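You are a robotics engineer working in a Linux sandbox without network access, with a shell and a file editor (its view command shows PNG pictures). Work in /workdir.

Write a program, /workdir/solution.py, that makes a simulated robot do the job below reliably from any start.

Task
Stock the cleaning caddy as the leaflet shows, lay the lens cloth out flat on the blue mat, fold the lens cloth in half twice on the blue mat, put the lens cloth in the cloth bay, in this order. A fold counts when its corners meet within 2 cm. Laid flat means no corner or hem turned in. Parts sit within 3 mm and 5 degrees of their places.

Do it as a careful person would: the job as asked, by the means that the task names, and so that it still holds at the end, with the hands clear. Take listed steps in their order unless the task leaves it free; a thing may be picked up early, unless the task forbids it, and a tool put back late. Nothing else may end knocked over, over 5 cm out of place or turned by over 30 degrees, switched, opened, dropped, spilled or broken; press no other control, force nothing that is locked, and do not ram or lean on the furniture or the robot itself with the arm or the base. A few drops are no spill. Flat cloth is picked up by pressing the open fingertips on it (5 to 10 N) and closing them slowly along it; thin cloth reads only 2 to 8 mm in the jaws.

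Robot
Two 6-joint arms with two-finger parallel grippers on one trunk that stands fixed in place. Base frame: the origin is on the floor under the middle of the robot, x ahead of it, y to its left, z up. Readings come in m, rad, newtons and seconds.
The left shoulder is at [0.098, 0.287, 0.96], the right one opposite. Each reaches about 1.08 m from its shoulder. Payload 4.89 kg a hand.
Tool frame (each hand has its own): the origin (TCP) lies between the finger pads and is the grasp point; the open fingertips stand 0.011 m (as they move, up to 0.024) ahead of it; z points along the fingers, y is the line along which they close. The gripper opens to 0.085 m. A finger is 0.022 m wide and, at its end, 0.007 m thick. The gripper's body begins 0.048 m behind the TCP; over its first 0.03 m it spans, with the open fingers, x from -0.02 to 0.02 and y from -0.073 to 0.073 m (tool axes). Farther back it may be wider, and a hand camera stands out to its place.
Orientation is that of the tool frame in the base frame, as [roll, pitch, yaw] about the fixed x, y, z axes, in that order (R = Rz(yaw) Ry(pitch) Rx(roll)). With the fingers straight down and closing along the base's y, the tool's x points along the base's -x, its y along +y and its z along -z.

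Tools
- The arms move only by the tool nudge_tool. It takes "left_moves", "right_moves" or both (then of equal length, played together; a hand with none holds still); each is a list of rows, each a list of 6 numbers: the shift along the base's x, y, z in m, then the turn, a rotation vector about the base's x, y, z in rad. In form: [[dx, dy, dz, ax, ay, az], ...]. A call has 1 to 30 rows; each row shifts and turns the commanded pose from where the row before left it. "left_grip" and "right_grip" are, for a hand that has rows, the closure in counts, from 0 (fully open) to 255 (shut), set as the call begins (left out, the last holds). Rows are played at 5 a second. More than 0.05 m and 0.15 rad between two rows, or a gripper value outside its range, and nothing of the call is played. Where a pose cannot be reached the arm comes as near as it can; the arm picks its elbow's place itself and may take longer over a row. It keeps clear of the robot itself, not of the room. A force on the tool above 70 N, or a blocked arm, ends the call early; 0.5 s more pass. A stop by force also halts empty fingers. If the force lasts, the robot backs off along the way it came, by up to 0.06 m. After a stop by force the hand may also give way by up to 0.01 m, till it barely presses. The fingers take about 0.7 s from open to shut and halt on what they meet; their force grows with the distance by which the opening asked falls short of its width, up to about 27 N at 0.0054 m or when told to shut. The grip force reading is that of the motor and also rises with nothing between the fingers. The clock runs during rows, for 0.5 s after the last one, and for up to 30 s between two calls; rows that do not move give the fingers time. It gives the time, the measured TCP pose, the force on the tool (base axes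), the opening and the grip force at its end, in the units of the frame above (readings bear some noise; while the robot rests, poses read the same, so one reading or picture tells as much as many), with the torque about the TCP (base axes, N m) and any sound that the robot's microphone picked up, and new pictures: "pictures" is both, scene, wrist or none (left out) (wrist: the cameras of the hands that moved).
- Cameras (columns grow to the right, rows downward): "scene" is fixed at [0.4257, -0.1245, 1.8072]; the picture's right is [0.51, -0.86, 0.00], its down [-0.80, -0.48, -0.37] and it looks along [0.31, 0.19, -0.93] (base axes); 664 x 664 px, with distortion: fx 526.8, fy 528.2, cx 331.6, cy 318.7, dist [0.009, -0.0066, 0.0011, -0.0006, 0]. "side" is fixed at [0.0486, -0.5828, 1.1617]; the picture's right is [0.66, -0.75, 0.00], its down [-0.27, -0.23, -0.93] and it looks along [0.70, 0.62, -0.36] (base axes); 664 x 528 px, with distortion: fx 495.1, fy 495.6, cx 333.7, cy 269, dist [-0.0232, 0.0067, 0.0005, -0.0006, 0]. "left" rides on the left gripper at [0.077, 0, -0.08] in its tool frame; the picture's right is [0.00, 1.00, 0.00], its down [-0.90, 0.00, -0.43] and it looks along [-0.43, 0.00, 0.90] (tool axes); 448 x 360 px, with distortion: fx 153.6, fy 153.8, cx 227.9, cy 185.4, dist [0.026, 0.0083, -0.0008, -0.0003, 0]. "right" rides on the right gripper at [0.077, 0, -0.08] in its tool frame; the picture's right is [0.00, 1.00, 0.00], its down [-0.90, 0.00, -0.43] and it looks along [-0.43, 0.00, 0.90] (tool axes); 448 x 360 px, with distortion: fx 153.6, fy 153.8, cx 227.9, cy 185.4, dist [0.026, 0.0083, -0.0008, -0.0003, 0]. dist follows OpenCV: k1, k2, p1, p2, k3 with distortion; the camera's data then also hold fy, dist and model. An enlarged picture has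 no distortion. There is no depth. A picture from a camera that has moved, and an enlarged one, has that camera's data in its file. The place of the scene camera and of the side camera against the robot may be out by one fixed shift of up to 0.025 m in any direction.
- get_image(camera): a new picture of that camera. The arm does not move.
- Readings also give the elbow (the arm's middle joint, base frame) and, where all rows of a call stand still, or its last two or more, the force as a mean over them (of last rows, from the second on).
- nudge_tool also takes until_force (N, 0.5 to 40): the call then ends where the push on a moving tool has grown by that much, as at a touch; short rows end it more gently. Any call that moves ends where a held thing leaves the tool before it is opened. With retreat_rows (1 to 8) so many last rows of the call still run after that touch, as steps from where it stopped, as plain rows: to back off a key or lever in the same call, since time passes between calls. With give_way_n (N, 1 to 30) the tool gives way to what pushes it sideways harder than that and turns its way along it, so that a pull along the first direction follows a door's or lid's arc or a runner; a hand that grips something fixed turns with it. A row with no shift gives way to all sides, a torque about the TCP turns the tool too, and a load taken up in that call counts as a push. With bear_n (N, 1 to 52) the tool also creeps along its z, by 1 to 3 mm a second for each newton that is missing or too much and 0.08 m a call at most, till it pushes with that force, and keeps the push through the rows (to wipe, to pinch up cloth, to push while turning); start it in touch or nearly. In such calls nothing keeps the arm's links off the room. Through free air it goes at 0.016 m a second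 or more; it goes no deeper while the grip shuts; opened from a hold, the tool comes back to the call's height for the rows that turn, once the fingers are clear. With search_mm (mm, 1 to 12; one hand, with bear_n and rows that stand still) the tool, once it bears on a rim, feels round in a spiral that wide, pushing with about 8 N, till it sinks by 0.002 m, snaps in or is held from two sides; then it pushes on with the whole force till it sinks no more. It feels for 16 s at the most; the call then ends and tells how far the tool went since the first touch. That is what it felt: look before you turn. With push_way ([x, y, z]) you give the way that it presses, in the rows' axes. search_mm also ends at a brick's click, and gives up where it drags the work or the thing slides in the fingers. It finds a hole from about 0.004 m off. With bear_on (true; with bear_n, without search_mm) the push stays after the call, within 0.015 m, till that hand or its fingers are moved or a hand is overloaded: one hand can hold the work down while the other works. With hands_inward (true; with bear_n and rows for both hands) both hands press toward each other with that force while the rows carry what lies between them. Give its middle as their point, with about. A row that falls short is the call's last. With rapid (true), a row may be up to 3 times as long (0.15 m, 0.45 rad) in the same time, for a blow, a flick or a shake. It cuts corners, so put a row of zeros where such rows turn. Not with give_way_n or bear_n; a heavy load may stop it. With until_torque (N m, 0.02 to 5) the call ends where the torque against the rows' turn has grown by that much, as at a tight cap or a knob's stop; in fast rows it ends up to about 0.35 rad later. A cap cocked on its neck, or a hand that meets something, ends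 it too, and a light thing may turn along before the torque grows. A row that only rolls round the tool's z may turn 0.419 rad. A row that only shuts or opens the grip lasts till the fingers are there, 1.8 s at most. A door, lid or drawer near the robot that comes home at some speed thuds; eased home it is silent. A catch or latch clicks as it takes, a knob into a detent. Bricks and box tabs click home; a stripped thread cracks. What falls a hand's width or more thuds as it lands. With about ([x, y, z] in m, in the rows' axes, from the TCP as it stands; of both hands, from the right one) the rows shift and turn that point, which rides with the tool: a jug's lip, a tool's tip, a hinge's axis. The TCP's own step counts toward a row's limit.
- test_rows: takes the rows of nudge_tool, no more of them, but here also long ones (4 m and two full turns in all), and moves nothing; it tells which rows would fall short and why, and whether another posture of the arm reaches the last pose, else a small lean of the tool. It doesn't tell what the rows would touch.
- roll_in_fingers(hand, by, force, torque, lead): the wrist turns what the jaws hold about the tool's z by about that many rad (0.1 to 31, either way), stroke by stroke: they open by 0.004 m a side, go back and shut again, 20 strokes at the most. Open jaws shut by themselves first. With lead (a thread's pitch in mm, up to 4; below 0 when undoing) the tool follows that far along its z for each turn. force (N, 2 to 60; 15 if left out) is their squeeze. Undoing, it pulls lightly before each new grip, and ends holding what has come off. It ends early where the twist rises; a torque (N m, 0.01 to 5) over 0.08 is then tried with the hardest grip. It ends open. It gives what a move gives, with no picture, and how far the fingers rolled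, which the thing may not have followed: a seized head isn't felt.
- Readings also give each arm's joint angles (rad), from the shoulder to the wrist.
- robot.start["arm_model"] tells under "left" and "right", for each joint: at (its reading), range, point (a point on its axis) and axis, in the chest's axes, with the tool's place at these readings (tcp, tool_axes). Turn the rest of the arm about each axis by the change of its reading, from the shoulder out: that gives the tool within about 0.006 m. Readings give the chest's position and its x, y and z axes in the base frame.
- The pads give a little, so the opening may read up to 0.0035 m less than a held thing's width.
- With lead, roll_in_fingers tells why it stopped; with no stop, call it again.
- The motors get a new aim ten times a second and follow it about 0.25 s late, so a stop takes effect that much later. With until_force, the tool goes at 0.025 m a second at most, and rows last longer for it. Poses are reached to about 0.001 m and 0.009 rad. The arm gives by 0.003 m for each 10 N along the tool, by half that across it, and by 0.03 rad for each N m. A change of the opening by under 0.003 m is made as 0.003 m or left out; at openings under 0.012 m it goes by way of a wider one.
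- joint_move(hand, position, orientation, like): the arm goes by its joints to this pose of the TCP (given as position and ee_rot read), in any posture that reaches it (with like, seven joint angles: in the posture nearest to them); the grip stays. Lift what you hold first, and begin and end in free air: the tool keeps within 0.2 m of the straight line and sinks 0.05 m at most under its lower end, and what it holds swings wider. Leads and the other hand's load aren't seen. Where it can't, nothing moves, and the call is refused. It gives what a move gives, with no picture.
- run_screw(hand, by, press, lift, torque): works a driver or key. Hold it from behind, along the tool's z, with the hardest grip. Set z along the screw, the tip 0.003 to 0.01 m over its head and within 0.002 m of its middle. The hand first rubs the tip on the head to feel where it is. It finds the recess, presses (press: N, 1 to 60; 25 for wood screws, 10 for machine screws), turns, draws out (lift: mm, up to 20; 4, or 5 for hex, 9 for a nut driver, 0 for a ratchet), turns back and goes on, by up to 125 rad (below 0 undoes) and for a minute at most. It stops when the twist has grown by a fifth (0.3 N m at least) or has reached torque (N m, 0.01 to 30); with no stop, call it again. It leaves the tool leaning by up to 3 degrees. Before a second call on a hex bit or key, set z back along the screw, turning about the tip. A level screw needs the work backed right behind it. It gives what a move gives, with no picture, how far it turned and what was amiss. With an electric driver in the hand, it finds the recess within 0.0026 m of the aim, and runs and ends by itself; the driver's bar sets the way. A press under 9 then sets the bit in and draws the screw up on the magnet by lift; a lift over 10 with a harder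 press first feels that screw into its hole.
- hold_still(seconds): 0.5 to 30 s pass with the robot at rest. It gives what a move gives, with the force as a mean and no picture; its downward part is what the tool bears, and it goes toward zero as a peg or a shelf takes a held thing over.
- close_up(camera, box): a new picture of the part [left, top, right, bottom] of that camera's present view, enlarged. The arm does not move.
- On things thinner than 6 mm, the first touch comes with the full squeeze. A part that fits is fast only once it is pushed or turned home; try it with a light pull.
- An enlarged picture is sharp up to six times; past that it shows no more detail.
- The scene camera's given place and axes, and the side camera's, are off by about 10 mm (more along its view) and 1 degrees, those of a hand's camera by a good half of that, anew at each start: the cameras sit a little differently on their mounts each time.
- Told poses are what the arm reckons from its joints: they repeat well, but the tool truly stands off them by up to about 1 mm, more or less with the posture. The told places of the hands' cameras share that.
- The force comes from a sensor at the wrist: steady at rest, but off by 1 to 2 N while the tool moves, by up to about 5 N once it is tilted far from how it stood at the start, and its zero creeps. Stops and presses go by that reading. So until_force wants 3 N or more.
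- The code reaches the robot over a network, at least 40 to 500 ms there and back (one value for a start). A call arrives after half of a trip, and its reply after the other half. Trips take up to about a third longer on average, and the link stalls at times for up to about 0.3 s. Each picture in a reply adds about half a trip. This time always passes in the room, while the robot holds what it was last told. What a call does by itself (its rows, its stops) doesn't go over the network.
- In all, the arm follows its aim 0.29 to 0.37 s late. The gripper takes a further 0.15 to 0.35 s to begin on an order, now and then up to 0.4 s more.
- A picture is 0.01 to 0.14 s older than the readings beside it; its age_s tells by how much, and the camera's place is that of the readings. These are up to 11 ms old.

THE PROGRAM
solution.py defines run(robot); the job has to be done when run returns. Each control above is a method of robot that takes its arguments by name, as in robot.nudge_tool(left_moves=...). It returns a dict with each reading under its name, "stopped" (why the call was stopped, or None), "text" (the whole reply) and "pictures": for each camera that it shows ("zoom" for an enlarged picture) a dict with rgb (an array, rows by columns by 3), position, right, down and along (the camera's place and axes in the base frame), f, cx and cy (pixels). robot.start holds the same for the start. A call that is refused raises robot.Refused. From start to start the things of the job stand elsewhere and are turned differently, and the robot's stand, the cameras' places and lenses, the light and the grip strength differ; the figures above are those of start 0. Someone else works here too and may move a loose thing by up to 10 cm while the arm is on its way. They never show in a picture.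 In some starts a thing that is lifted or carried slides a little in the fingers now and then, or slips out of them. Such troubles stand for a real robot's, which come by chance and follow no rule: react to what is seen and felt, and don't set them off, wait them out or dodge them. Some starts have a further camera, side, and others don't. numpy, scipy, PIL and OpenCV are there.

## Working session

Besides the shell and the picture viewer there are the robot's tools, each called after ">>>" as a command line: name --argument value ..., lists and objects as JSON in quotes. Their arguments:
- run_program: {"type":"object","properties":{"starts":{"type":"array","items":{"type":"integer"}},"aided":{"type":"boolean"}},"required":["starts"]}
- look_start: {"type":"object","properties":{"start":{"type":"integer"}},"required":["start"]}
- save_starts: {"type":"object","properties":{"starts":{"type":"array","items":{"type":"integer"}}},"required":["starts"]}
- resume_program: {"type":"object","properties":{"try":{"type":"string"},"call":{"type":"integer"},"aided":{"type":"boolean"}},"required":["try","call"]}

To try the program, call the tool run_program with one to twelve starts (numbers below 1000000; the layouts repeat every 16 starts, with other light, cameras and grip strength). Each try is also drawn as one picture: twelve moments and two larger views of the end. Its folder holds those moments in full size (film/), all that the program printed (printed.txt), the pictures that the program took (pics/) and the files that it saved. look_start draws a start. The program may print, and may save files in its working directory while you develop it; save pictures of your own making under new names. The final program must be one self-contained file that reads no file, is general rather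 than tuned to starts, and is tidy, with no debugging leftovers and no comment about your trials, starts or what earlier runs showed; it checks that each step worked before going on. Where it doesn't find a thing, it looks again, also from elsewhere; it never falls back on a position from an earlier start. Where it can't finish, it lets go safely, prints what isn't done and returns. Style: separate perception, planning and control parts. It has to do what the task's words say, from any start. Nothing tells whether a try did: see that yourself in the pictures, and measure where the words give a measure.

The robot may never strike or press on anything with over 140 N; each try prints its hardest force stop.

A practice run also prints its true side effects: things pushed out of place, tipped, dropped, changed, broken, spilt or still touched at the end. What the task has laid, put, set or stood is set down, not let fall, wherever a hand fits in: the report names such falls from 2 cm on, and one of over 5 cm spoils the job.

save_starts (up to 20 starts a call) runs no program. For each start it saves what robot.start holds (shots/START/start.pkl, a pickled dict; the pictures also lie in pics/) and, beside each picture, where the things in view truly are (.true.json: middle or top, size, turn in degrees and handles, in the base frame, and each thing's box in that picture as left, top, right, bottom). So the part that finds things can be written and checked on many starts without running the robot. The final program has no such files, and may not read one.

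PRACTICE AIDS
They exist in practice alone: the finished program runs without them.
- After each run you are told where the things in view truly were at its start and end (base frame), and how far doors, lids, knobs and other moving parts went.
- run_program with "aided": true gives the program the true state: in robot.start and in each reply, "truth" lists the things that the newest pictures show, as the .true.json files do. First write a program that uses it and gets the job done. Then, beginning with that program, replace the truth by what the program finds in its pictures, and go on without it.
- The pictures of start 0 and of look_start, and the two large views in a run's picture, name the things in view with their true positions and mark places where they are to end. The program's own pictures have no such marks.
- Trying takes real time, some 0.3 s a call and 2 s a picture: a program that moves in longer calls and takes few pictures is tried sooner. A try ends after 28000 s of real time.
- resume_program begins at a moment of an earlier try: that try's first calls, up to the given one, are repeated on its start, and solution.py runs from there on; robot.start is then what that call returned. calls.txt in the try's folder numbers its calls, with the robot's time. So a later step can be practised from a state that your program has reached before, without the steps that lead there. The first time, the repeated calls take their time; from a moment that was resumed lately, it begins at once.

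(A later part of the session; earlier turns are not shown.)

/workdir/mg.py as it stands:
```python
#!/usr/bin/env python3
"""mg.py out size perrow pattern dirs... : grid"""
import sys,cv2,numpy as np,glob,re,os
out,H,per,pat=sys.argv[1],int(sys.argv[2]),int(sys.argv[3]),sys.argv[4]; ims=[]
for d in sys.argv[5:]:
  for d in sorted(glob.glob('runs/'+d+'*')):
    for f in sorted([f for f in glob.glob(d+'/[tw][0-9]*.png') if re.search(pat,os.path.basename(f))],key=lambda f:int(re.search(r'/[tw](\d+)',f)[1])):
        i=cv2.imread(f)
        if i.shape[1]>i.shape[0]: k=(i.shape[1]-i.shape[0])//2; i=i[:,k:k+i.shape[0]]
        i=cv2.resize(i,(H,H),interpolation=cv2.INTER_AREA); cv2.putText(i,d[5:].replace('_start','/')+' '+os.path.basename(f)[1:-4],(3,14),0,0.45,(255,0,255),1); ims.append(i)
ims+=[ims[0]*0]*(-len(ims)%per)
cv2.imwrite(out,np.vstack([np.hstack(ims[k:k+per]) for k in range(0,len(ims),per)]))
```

>>> resume_program --try "runs/041_start1" --call 133 --aided true

```text
start 1: the program ran to its end; ended at 250 s after 19 calls; force stops 0; side effects: cc cleaner on the floor; cc rinse on the floor; cc swabs on the floor; cc brush on the floor; cc loupe on the floor; cc tissue on the floor; picture: runs/042_start1/film.png
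truly, at the start (base frame, m): cleaning caddy middle [0.748, -0.5, 0.755], turned 2.0 degrees; lens cleaner bottle middle [0.803, 0.126, 0.786], turned 124.0 degrees; rinse bottle middle [0.762, 0.287, 0.786], turned 41.0 degrees; air blower middle [0.738, 0.406, 0.801], turned -100.0 degrees; swab tube middle [0.842, 0.359, 0.782], turned -139.0 degrees; lens brush middle [0.694, 0.305, 0.787], turned 165.0 degrees; loupe middle [0.661, 0.241, 0.767], turned -180.0 degrees; lens tissue pack middle [0.66, 0.157, 0.776], turned -102.0 degrees; lens cloth middle [0.906, 0.209, 0.747], its own corners [[0.894, 0.301, 0.756], [0.889, 0.083, 0.741], [0.914, 0.247, 0.744], [0.916, 0.154, 0.757]], 35% lying open; blue mat top [0.818, -0.125, 0.742], turned -90.0 degrees; cloth bay top [0.75, -0.566, 0.744], turned 2.0 degrees
truly, at the end (base frame, m): cleaning caddy middle [0.748, -0.5, 0.755], turned 2.0 degrees; lens cleaner bottle middle [0.5, 0.138, 0.018], turned -141.0 degrees; rinse bottle middle [0.396, 0.405, 0.018], turned 122.0 degrees; air blower middle [0.738, 0.406, 0.801], turned -100.0 degrees; swab tube middle [0.642, 1.102, 0.015], turned 94.0 degrees; lens brush middle [0.424, 0.598, 0.012], turned -167.0 degrees; loupe middle [0.476, 0.27, 0.027], turned -178.0 degrees; lens tissue pack middle [0.48, 0.208, 0.036], turned -115.0 degrees; lens cloth middle [0.802, -0.047, 0.789], its own corners [[0.848, -0.094, 0.852], [0.846, -0.094, 0.824], [0.847, -0.104, 0.839], [0.851, -0.101, 0.846]], 16% lying open; blue mat top [0.818, -0.125, 0.742], turned -90.0 degrees; cloth bay top [0.75, -0.566, 0.744], turned 2.0 degrees; leaflet middle [1.146, -0.141, 0.873], turned -93.0 degrees
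```

```bash
cd /workdir; cat $(ls -d runs/*/ | tail -1)log.txt
```

```text
VARIANT 0 {}
before open 0.0847 tipz 29.6 A[ 20 -14 -14] B[ 10 -15 -29] C[ 15 -21 -28] D[ 18 -18 -15] [0.1 0.  0.4]
down   open 0.0855 tipz -10.9 A[ 20 -14  27] B[ 10 -15  12] C[ 15 -21  13] D[ 18 -18  26] [-0.9  0.8  9.2]
0.000  open 0.0072 tipz 2.5 A[11 -7 23] B[ 10 -10  -2] C[ 11 -16  10] D[ 14 -13  17] [-3.  -1.2 11.4]
LIFT2  open 0.0068 tipz 17.4 A[11 -7 24] B[10 -7 -5] C[ 11 -16  11] D[ 14 -13  17] [ 0.2 -0.2 -0.4]
LIFT9  open 0.0068 tipz 86.9 A[11 -7 23] B[ 9 -7 -5] C[ 10 -17  10] D[ 14 -14  17] [ 0.7 -0.3 -0.4]
```

>>> resume_program --try "runs/041_start1" --call 133 --aided true

```text
start 1: the program ran to its end; ended at 264 s after 34 calls; force stops 0; side effects: cc cleaner on the floor; cc rinse on the floor; cc swabs on the floor; cc brush on the floor; cc loupe on the floor; cc tissue on the floor; picture: runs/043_start1/film.png
truly, at the start (base frame, m): cleaning caddy middle [0.748, -0.5, 0.755], turned 2.0 degrees; lens cleaner bottle middle [0.803, 0.126, 0.786], turned 124.0 degrees; rinse bottle middle [0.762, 0.287, 0.786], turned 41.0 degrees; air blower middle [0.738, 0.406, 0.801], turned -100.0 degrees; swab tube middle [0.842, 0.359, 0.782], turned -139.0 degrees; lens brush middle [0.694, 0.305, 0.787], turned 165.0 degrees; loupe middle [0.661, 0.241, 0.767], turned -180.0 degrees; lens tissue pack middle [0.66, 0.157, 0.776], turned -102.0 degrees; lens cloth middle [0.906, 0.209, 0.747], its own corners [[0.894, 0.301, 0.756], [0.889, 0.083, 0.741], [0.914, 0.247, 0.744], [0.916, 0.154, 0.757]], 35% lying open; blue mat top [0.818, -0.125, 0.742], turned -90.0 degrees; cloth bay top [0.75, -0.566, 0.744], turned 2.0 degrees
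truly, at the end (base frame, m): cleaning caddy middle [0.748, -0.5, 0.755], turned 2.0 degrees; lens cleaner bottle middle [0.5, 0.138, 0.018], turned -141.0 degrees; rinse bottle middle [0.396, 0.405, 0.018], turned 122.0 degrees; air blower middle [0.738, 0.406, 0.801], turned -100.0 degrees; swab tube middle [0.642, 1.102, 0.015], turned 94.0 degrees; lens brush middle [0.424, 0.598, 0.012], turned -167.0 degrees; loupe middle [0.476, 0.27, 0.027], turned -178.0 degrees; lens tissue pack middle [0.48, 0.208, 0.036], turned -115.0 degrees; lens cloth middle [0.799, -0.048, 0.793], its own corners [[0.851, -0.099, 0.857], [0.844, -0.094, 0.828], [0.849, -0.1, 0.851], [0.848, -0.098, 0.859]], 16% lying open; blue mat top [0.818, -0.125, 0.742], turned -90.0 degrees; cloth bay top [0.75, -0.566, 0.744], turned 2.0 degrees; leaflet middle [1.146, -0.141, 0.873], turned -93.0 degrees
```

>>> resume_program --try "runs/041_start1" --call 133 --aided true

```text
start 1: the program ran to its end; ended at 260 s after 28 calls; force stops 0; side effects: cc cleaner on the floor; cc rinse on the floor; cc swabs on the floor; cc brush on the floor; cc loupe on the floor; cc tissue on the floor; picture: runs/044_start1/film.png
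truly, at the start (base frame, m): cleaning caddy middle [0.748, -0.5, 0.755], turned 2.0 degrees; lens cleaner bottle middle [0.803, 0.126, 0.786], turned 124.0 degrees; rinse bottle middle [0.762, 0.287, 0.786], turned 41.0 degrees; air blower middle [0.738, 0.406, 0.801], turned -100.0 degrees; swab tube middle [0.842, 0.359, 0.782], turned -139.0 degrees; lens brush middle [0.694, 0.305, 0.787], turned 165.0 degrees; loupe middle [0.661, 0.241, 0.767], turned -180.0 degrees; lens tissue pack middle [0.66, 0.157, 0.776], turned -102.0 degrees; lens cloth middle [0.906, 0.209, 0.747], its own corners [[0.894, 0.301, 0.756], [0.889, 0.083, 0.741], [0.914, 0.247, 0.744], [0.916, 0.154, 0.757]], 35% lying open; blue mat top [0.818, -0.125, 0.742], turned -90.0 degrees; cloth bay top [0.75, -0.566, 0.744], turned 2.0 degrees
truly, at the end (base frame, m): cleaning caddy middle [0.748, -0.5, 0.755], turned 2.0 degrees; lens cleaner bottle middle [0.5, 0.138, 0.018], turned -141.0 degrees; rinse bottle middle [0.396, 0.405, 0.018], turned 122.0 degrees; air blower middle [0.738, 0.406, 0.801], turned -100.0 degrees; swab tube middle [0.642, 1.102, 0.015], turned 94.0 degrees; lens brush middle [0.424, 0.598, 0.012], turned -167.0 degrees; loupe middle [0.476, 0.27, 0.027], turned -178.0 degrees; lens tissue pack middle [0.48, 0.208, 0.036], turned -115.0 degrees; lens cloth middle [0.799, -0.043, 0.788], its own corners [[0.848, -0.097, 0.853], [0.842, -0.094, 0.821], [0.847, -0.101, 0.826], [0.85, -0.099, 0.85]], 17% lying open; blue mat top [0.818, -0.125, 0.742], turned -90.0 degrees; cloth bay top [0.75, -0.566, 0.744], turned 2.0 degrees; leaflet middle [1.146, -0.141, 0.873], turned -93.0 degrees
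```

>>> resume_program --try "runs/041_start1" --call 133 --aided true

```text
start 1: the program ran to its end; ended at 253 s after 19 calls; force stops 0; side effects: cc cleaner on the floor; cc rinse on the floor; cc swabs on the floor; cc brush on the floor; cc loupe on the floor; cc tissue on the floor; picture: runs/045_start1/film.png
truly, at the start (base frame, m): cleaning caddy middle [0.748, -0.5, 0.755], turned 2.0 degrees; lens cleaner bottle middle [0.803, 0.126, 0.786], turned 124.0 degrees; rinse bottle middle [0.762, 0.287, 0.786], turned 41.0 degrees; air blower middle [0.738, 0.406, 0.801], turned -100.0 degrees; swab tube middle [0.842, 0.359, 0.782], turned -139.0 degrees; lens brush middle [0.694, 0.305, 0.787], turned 165.0 degrees; loupe middle [0.661, 0.241, 0.767], turned -180.0 degrees; lens tissue pack middle [0.66, 0.157, 0.776], turned -102.0 degrees; lens cloth middle [0.906, 0.209, 0.747], its own corners [[0.894, 0.301, 0.756], [0.889, 0.083, 0.741], [0.914, 0.247, 0.744], [0.916, 0.154, 0.757]], 35% lying open; blue mat top [0.818, -0.125, 0.742], turned -90.0 degrees; cloth bay top [0.75, -0.566, 0.744], turned 2.0 degrees
truly, at the end (base frame, m): cleaning caddy middle [0.748, -0.5, 0.755], turned 2.0 degrees; lens cleaner bottle middle [0.5, 0.138, 0.018], turned -141.0 degrees; rinse bottle middle [0.396, 0.405, 0.018], turned 122.0 degrees; air blower middle [0.738, 0.406, 0.801], turned -100.0 degrees; swab tube middle [0.642, 1.102, 0.015], turned 94.0 degrees; lens brush middle [0.424, 0.598, 0.012], turned -167.0 degrees; loupe middle [0.476, 0.27, 0.027], turned -178.0 degrees; lens tissue pack middle [0.48, 0.208, 0.036], turned -115.0 degrees; lens cloth middle [0.803, -0.051, 0.775], its own corners [[0.864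, -0.086, 0.846], [0.879, -0.101, 0.747], [0.848, -0.09, 0.818], [0.845, -0.091, 0.839]], 20% lying open; blue mat top [0.818, -0.125, 0.742], turned -90.0 degrees; cloth bay top [0.75, -0.566, 0.744], turned 2.0 degrees; leaflet middle [1.146, -0.141, 0.873], turned -93.0 degrees
```

>>> resume_program --try "runs/041_start1" --call 133 --aided true

```text
start 1: the program ran to its end; ended at 257 s after 28 calls; force stops 0; side effects: cc cleaner on the floor; cc rinse on the floor; cc swabs on the floor; cc brush on the floor; cc loupe on the floor; cc tissue on the floor; picture: runs/046_start1/film.png
truly, at the start (base frame, m): cleaning caddy middle [0.748, -0.5, 0.755], turned 2.0 degrees; lens cleaner bottle middle [0.803, 0.126, 0.786], turned 124.0 degrees; rinse bottle middle [0.762, 0.287, 0.786], turned 41.0 degrees; air blower middle [0.738, 0.406, 0.801], turned -100.0 degrees; swab tube middle [0.842, 0.359, 0.782], turned -139.0 degrees; lens brush middle [0.694, 0.305, 0.787], turned 165.0 degrees; loupe middle [0.661, 0.241, 0.767], turned -180.0 degrees; lens tissue pack middle [0.66, 0.157, 0.776], turned -102.0 degrees; lens cloth middle [0.906, 0.209, 0.747], its own corners [[0.894, 0.301, 0.756], [0.889, 0.083, 0.741], [0.914, 0.247, 0.744], [0.916, 0.154, 0.757]], 35% lying open; blue mat top [0.818, -0.125, 0.742], turned -90.0 degrees; cloth bay top [0.75, -0.566, 0.744], turned 2.0 degrees
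truly, at the end (base frame, m): cleaning caddy middle [0.748, -0.5, 0.755], turned 2.0 degrees; lens cleaner bottle middle [0.5, 0.138, 0.018], turned -141.0 degrees; rinse bottle middle [0.396, 0.405, 0.018], turned 122.0 degrees; air blower middle [0.738, 0.406, 0.801], turned -100.0 degrees; swab tube middle [0.642, 1.102, 0.015], turned 94.0 degrees; lens brush middle [0.424, 0.598, 0.012], turned -167.0 degrees; loupe middle [0.476, 0.27, 0.027], turned -178.0 degrees; lens tissue pack middle [0.48, 0.208, 0.036], turned -115.0 degrees; lens cloth middle [0.804, -0.053, 0.778], its own corners [[0.846, -0.093, 0.851], [0.878, -0.099, 0.747], [0.844, -0.091, 0.835], [0.844, -0.092, 0.831]], 20% lying open; blue mat top [0.818, -0.125, 0.742], turned -90.0 degrees; cloth bay top [0.75, -0.566, 0.744], turned 2.0 degrees; leaflet middle [1.146, -0.141, 0.873], turned -93.0 degrees
```

>>> resume_program --try "runs/041_start1" --call 133 --aided true

```text
start 1: the program ran to its end; ended at 255 s after 19 calls; force stops 0; side effects: cc cleaner on the floor; cc rinse on the floor; cc swabs on the floor; cc brush on the floor; cc loupe on the floor; cc tissue on the floor; picture: runs/047_start1/film.png
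truly, at the start (base frame, m): cleaning caddy middle [0.748, -0.5, 0.755], turned 2.0 degrees; lens cleaner bottle middle [0.803, 0.126, 0.786], turned 124.0 degrees; rinse bottle middle [0.762, 0.287, 0.786], turned 41.0 degrees; air blower middle [0.738, 0.406, 0.801], turned -100.0 degrees; swab tube middle [0.842, 0.359, 0.782], turned -139.0 degrees; lens brush middle [0.694, 0.305, 0.787], turned 165.0 degrees; loupe middle [0.661, 0.241, 0.767], turned -180.0 degrees; lens tissue pack middle [0.66, 0.157, 0.776], turned -102.0 degrees; lens cloth middle [0.906, 0.209, 0.747], its own corners [[0.894, 0.301, 0.756], [0.889, 0.083, 0.741], [0.914, 0.247, 0.744], [0.916, 0.154, 0.757]], 35% lying open; blue mat top [0.818, -0.125, 0.742], turned -90.0 degrees; cloth bay top [0.75, -0.566, 0.744], turned 2.0 degrees
truly, at the end (base frame, m): cleaning caddy middle [0.748, -0.5, 0.755], turned 2.0 degrees; lens cleaner bottle middle [0.5, 0.138, 0.018], turned -141.0 degrees; rinse bottle middle [0.396, 0.405, 0.018], turned 122.0 degrees; air blower middle [0.738, 0.406, 0.801], turned -100.0 degrees; swab tube middle [0.642, 1.102, 0.015], turned 94.0 degrees; lens brush middle [0.424, 0.598, 0.012], turned -167.0 degrees; loupe middle [0.476, 0.27, 0.027], turned -178.0 degrees; lens tissue pack middle [0.48, 0.208, 0.036], turned -115.0 degrees; lens cloth middle [0.81, -0.036, 0.757], its own corners [[0.858, -0.09, 0.831], [0.878, -0.102, 0.743], [0.883, -0.11, 0.743], [0.886, -0.111, 0.754]], 26% lying open; blue mat top [0.818, -0.125, 0.742], turned -90.0 degrees; cloth bay top [0.75, -0.566, 0.744], turned 2.0 degrees; leaflet middle [1.146, -0.141, 0.873], turned -93.0 degrees
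```

```bash
cd /workdir; cat runs/04[3-7]*/log.txt; python3 mg.py v/a.png 300 6 '^w' 042 043 044 045 046 047
```

```text
VARIANT 1 {'steps': (0.07, 0.055, 0.04, 0.025, 0.012, 0), 'rebear': 2}
before open 0.0847 tipz 29.1 A[ 21 -14 -13] B[ 11 -15 -28] C[ 16 -21 -27] D[ 19 -18 -14] [ 0.1 -0.2  0.3]
down   open 0.0855 tipz -10.8 A[ 20 -14  26] B[ 10 -15  12] C[ 15 -21  13] D[ 17 -18  26] [-2.5 -0.8  9.5]
0.070  open 0.0684 tipz -4.9 A[ 21 -12  23] B[ 10 -15   6] C[ 15 -19   6] D[ 19 -16  21] [ 0.2  1.2 10. ]
0.055  open 0.0540 tipz -1.6 A[19 -9 27] B[  9 -15   3] C[ 13 -18   3] D[ 17 -14  23] [ 0.1 -2.   9.1]
0.040  open 0.0380 tipz 0.9 A[18 -5 31] B[11 -7  0] C[ 14 -13   4] D[ 13 -11  29] [-1.7 -0.8  9.9]
0.025  open 0.0228 tipz 2.2 A[18 -7 27] B[  6 -10   0] C[ 11 -16  18] D[13 -7 29] [-1.6 -0.8  9.7]
0.012  open 0.0106 tipz 2.5 A[ 16 -10  26] B[ 5 -9 -2] C[ 11 -13  21] D[11 -9 29] [-1.7 -0.7  9.9]
0.000  open 0.0046 tipz 2.4 A[ 13 -12  28] B[ 7 -8 -1] C[ 11 -14  22] D[ 10 -11  30] [-1.7 -0.4  9.9]
LIFT2  open 0.0046 tipz 16.9 A[ 13 -12  27] B[ 6 -7 -2] C[ 11 -14  22] D[ 10 -11  29] [ 0.2  0.3 -0.4]
LIFT9  open 0.0046 tipz 87.4 A[ 13 -12  28] B[ 6 -7 -1] C[ 11 -13  22] D[ 10 -11  30] [ 0.8  0.2 -0.6]
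VARIANT 2 {'F': 22, 'steps': (0.06, 0.04, 0.02, 0), 'rebear': 2}
before open 0.0847 tipz 29.5 A[ 20 -14 -14] B[ 10 -15 -29] C[ 15 -21 -28] D[ 18 -18 -15] [0.2 0.  0.3]
down   open 0.0855 tipz -11.1 A[ 21 -14  26] B[ 11 -15  12] C[ 16 -21  13] D[ 18 -18  26] [-3.6  0.  21.5]
0.060  open 0.0597 tipz -2.7 A[ 21 -11  23] B[ 11 -15   4] C[ 14 -20   4] D[ 20 -15  20] [-1.4 -1.7 22.8]
0.040  open 0.0414 tipz 0.6 A[18 -4 31] B[ 10 -13   2] C[ 13 -17   3] D[ 12 -13  26] [-1.4 -1.7 22.8]
0.020  open 0.0205 tipz 2.3 A[16 -4 32] B[10  1  0] C[ 11 -13   6] D[ 13 -11  30] [-3.9 -1.  23.6]
0.000  open 0.0049 tipz 2.4 A[ 11 -10  31] B[ 6 -6 -1] C[ 11 -13   4] D[ 14 -12  28] [-5.6 -2.6 22.1]
LIFT2  open 0.0049 tipz 10.2 A[ 12 -10  31] B[ 7 -6 -1] C[ 11 -13   4] D[ 15 -12  28] [ 0.3 -0.1 -0.5]
LIFT9  open 0.0049 tipz 80.4 A[ 12 -10  31] B[ 6 -7 -1] C[ 11 -14   4] D[ 14 -12  28] [ 0.7  0.1 -0.7]
VARIANT 3 {'tau': 1.5707963267948966, 'a': 0.026, 'bb': 0.02, 'w': 0.055, 'psi': 0.1, 'F': 25}
before open 0.0547 tipz 32.8 A[ 27 -13 -17] B[ 17 -14 -32] C[ 22 -20 -31] D[ 25 -17 -18] [-0.1  0.   0. ]
down   open 0.0574 tipz -0.4 A[ 27 -11  13] B[ 16 -12   1] C[ 21 -18   2] D[ 25 -15  15] [-6.4 -5.1 24.1]
0.000  open 0.0068 tipz 5.3 A[31  4 25] B[ 14 -13  -4] C[16 -3 -4] D[12 -4 17] [-0.9  1.1 24.6]
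LIFT2  open 0.0053 tipz 10.1 A[32  1 23] B[ 16 -14  -9] C[15 -2 -4] D[12 -3 17] [ 0.6 -0.3 -0.4]
LIFT9  open 0.0053 tipz 79.7 A[32  2 24] B[ 47 -13 -75] C[16 -2 -4] D[13 -3 17] [ 0.3 -0.2 -0.7]
VARIANT 4 {'tau': 1.5707963267948966, 'a': 0.026, 'bb': 0.02, 'w': 0.055, 'dh': 0.004, 'F': 12, 'steps': (0.04, 0.028, 0.016, 0), 'rebear': 2}
before open 0.0547 tipz 31.6 A[ 25 -12 -16] B[ 15 -13 -31] C[ 20 -19 -30] D[ 23 -16 -17] [ 0.2 -0.4  0.2]
down   open 0.0555 tipz 0.6 A[ 27 -13  12] B[ 16 -15   0] C[ 21 -20   1] D[ 25 -18  14] [-3.9 -1.  11.5]
0.040  open 0.0403 tipz 3.0 A[ 26 -19   8] B[ 15 -12  -2] C[ 20 -19  -2] D[ 24 -20   7] [-3.8 -5.  12.1]
0.028  open 0.0277 tipz 4.7 A[ 25 -20   7] B[ 15 -11  -4] C[ 20 -13  -1] D[ 22 -17   0] [-1.4 -7.5 12.4]
0.016  open 0.0160 tipz 5.7 A[ 25 -12  10] B[16 -7 -5] C[18 -7 -2] D[22 -9  3] [-1.4 -4.6 11.5]
0.000  open 0.0080 tipz 5.3 A[16 -6 24] B[16 -5 -5] C[14 -2  4] D[13 -4  1] [-1.8 -7.8 11.1]
LIFT2  open 0.0076 tipz 18.9 A[14 -5 21] B[15 -2 -6] C[12 -3  4] D[13 -3  0] [-0.6 -0.1 -1.2]
LIFT9  open 0.0076 tipz 89.0 A[15 -5 20] B[ 47 -11 -84] C[13 -3  4] D[13 -4  0] [-0.3 -0.3 -1.1]
VARIANT 5 {'a': 0.03, 'bb': 0.03, 'w': 0.045, 'F': 30}
before open 0.0448 tipz 29.9 A[ 31 -23 -14] B[ 21 -24 -29] C[ 26 -30 -28] D[ 29 -27 -15] [0.3 0.1 0.7]
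down   open 0.0464 tipz 3.5 A[ 30 -24   4] B[ 19 -24  -3] C[ 24 -30  -1] D[ 27 -29   5] [-5.9 -1.2 30.1]
0.000  open 0.0065 tipz 6.0 A[ 25 -19  20] B[ 15 -27  -5] C[ 22 -34  -3] D[ 21 -29  12] [ 2.6  4.2 30.5]
LIFT2  open 0.0023 tipz 7.6 A[ 31 -12  12] B[ 20 -24  -7] C[ 24 -33  -5] D[ 16 -36   5] [1.4 0.6 1.7]
LIFT9  open 0.0023 tipz 76.7 A[ 30 -12  12] B[ 50 -24 -76] C[ 55 -32 -76] D[ 58 -33 -65] [ 0.6  0.  -0.4]
```

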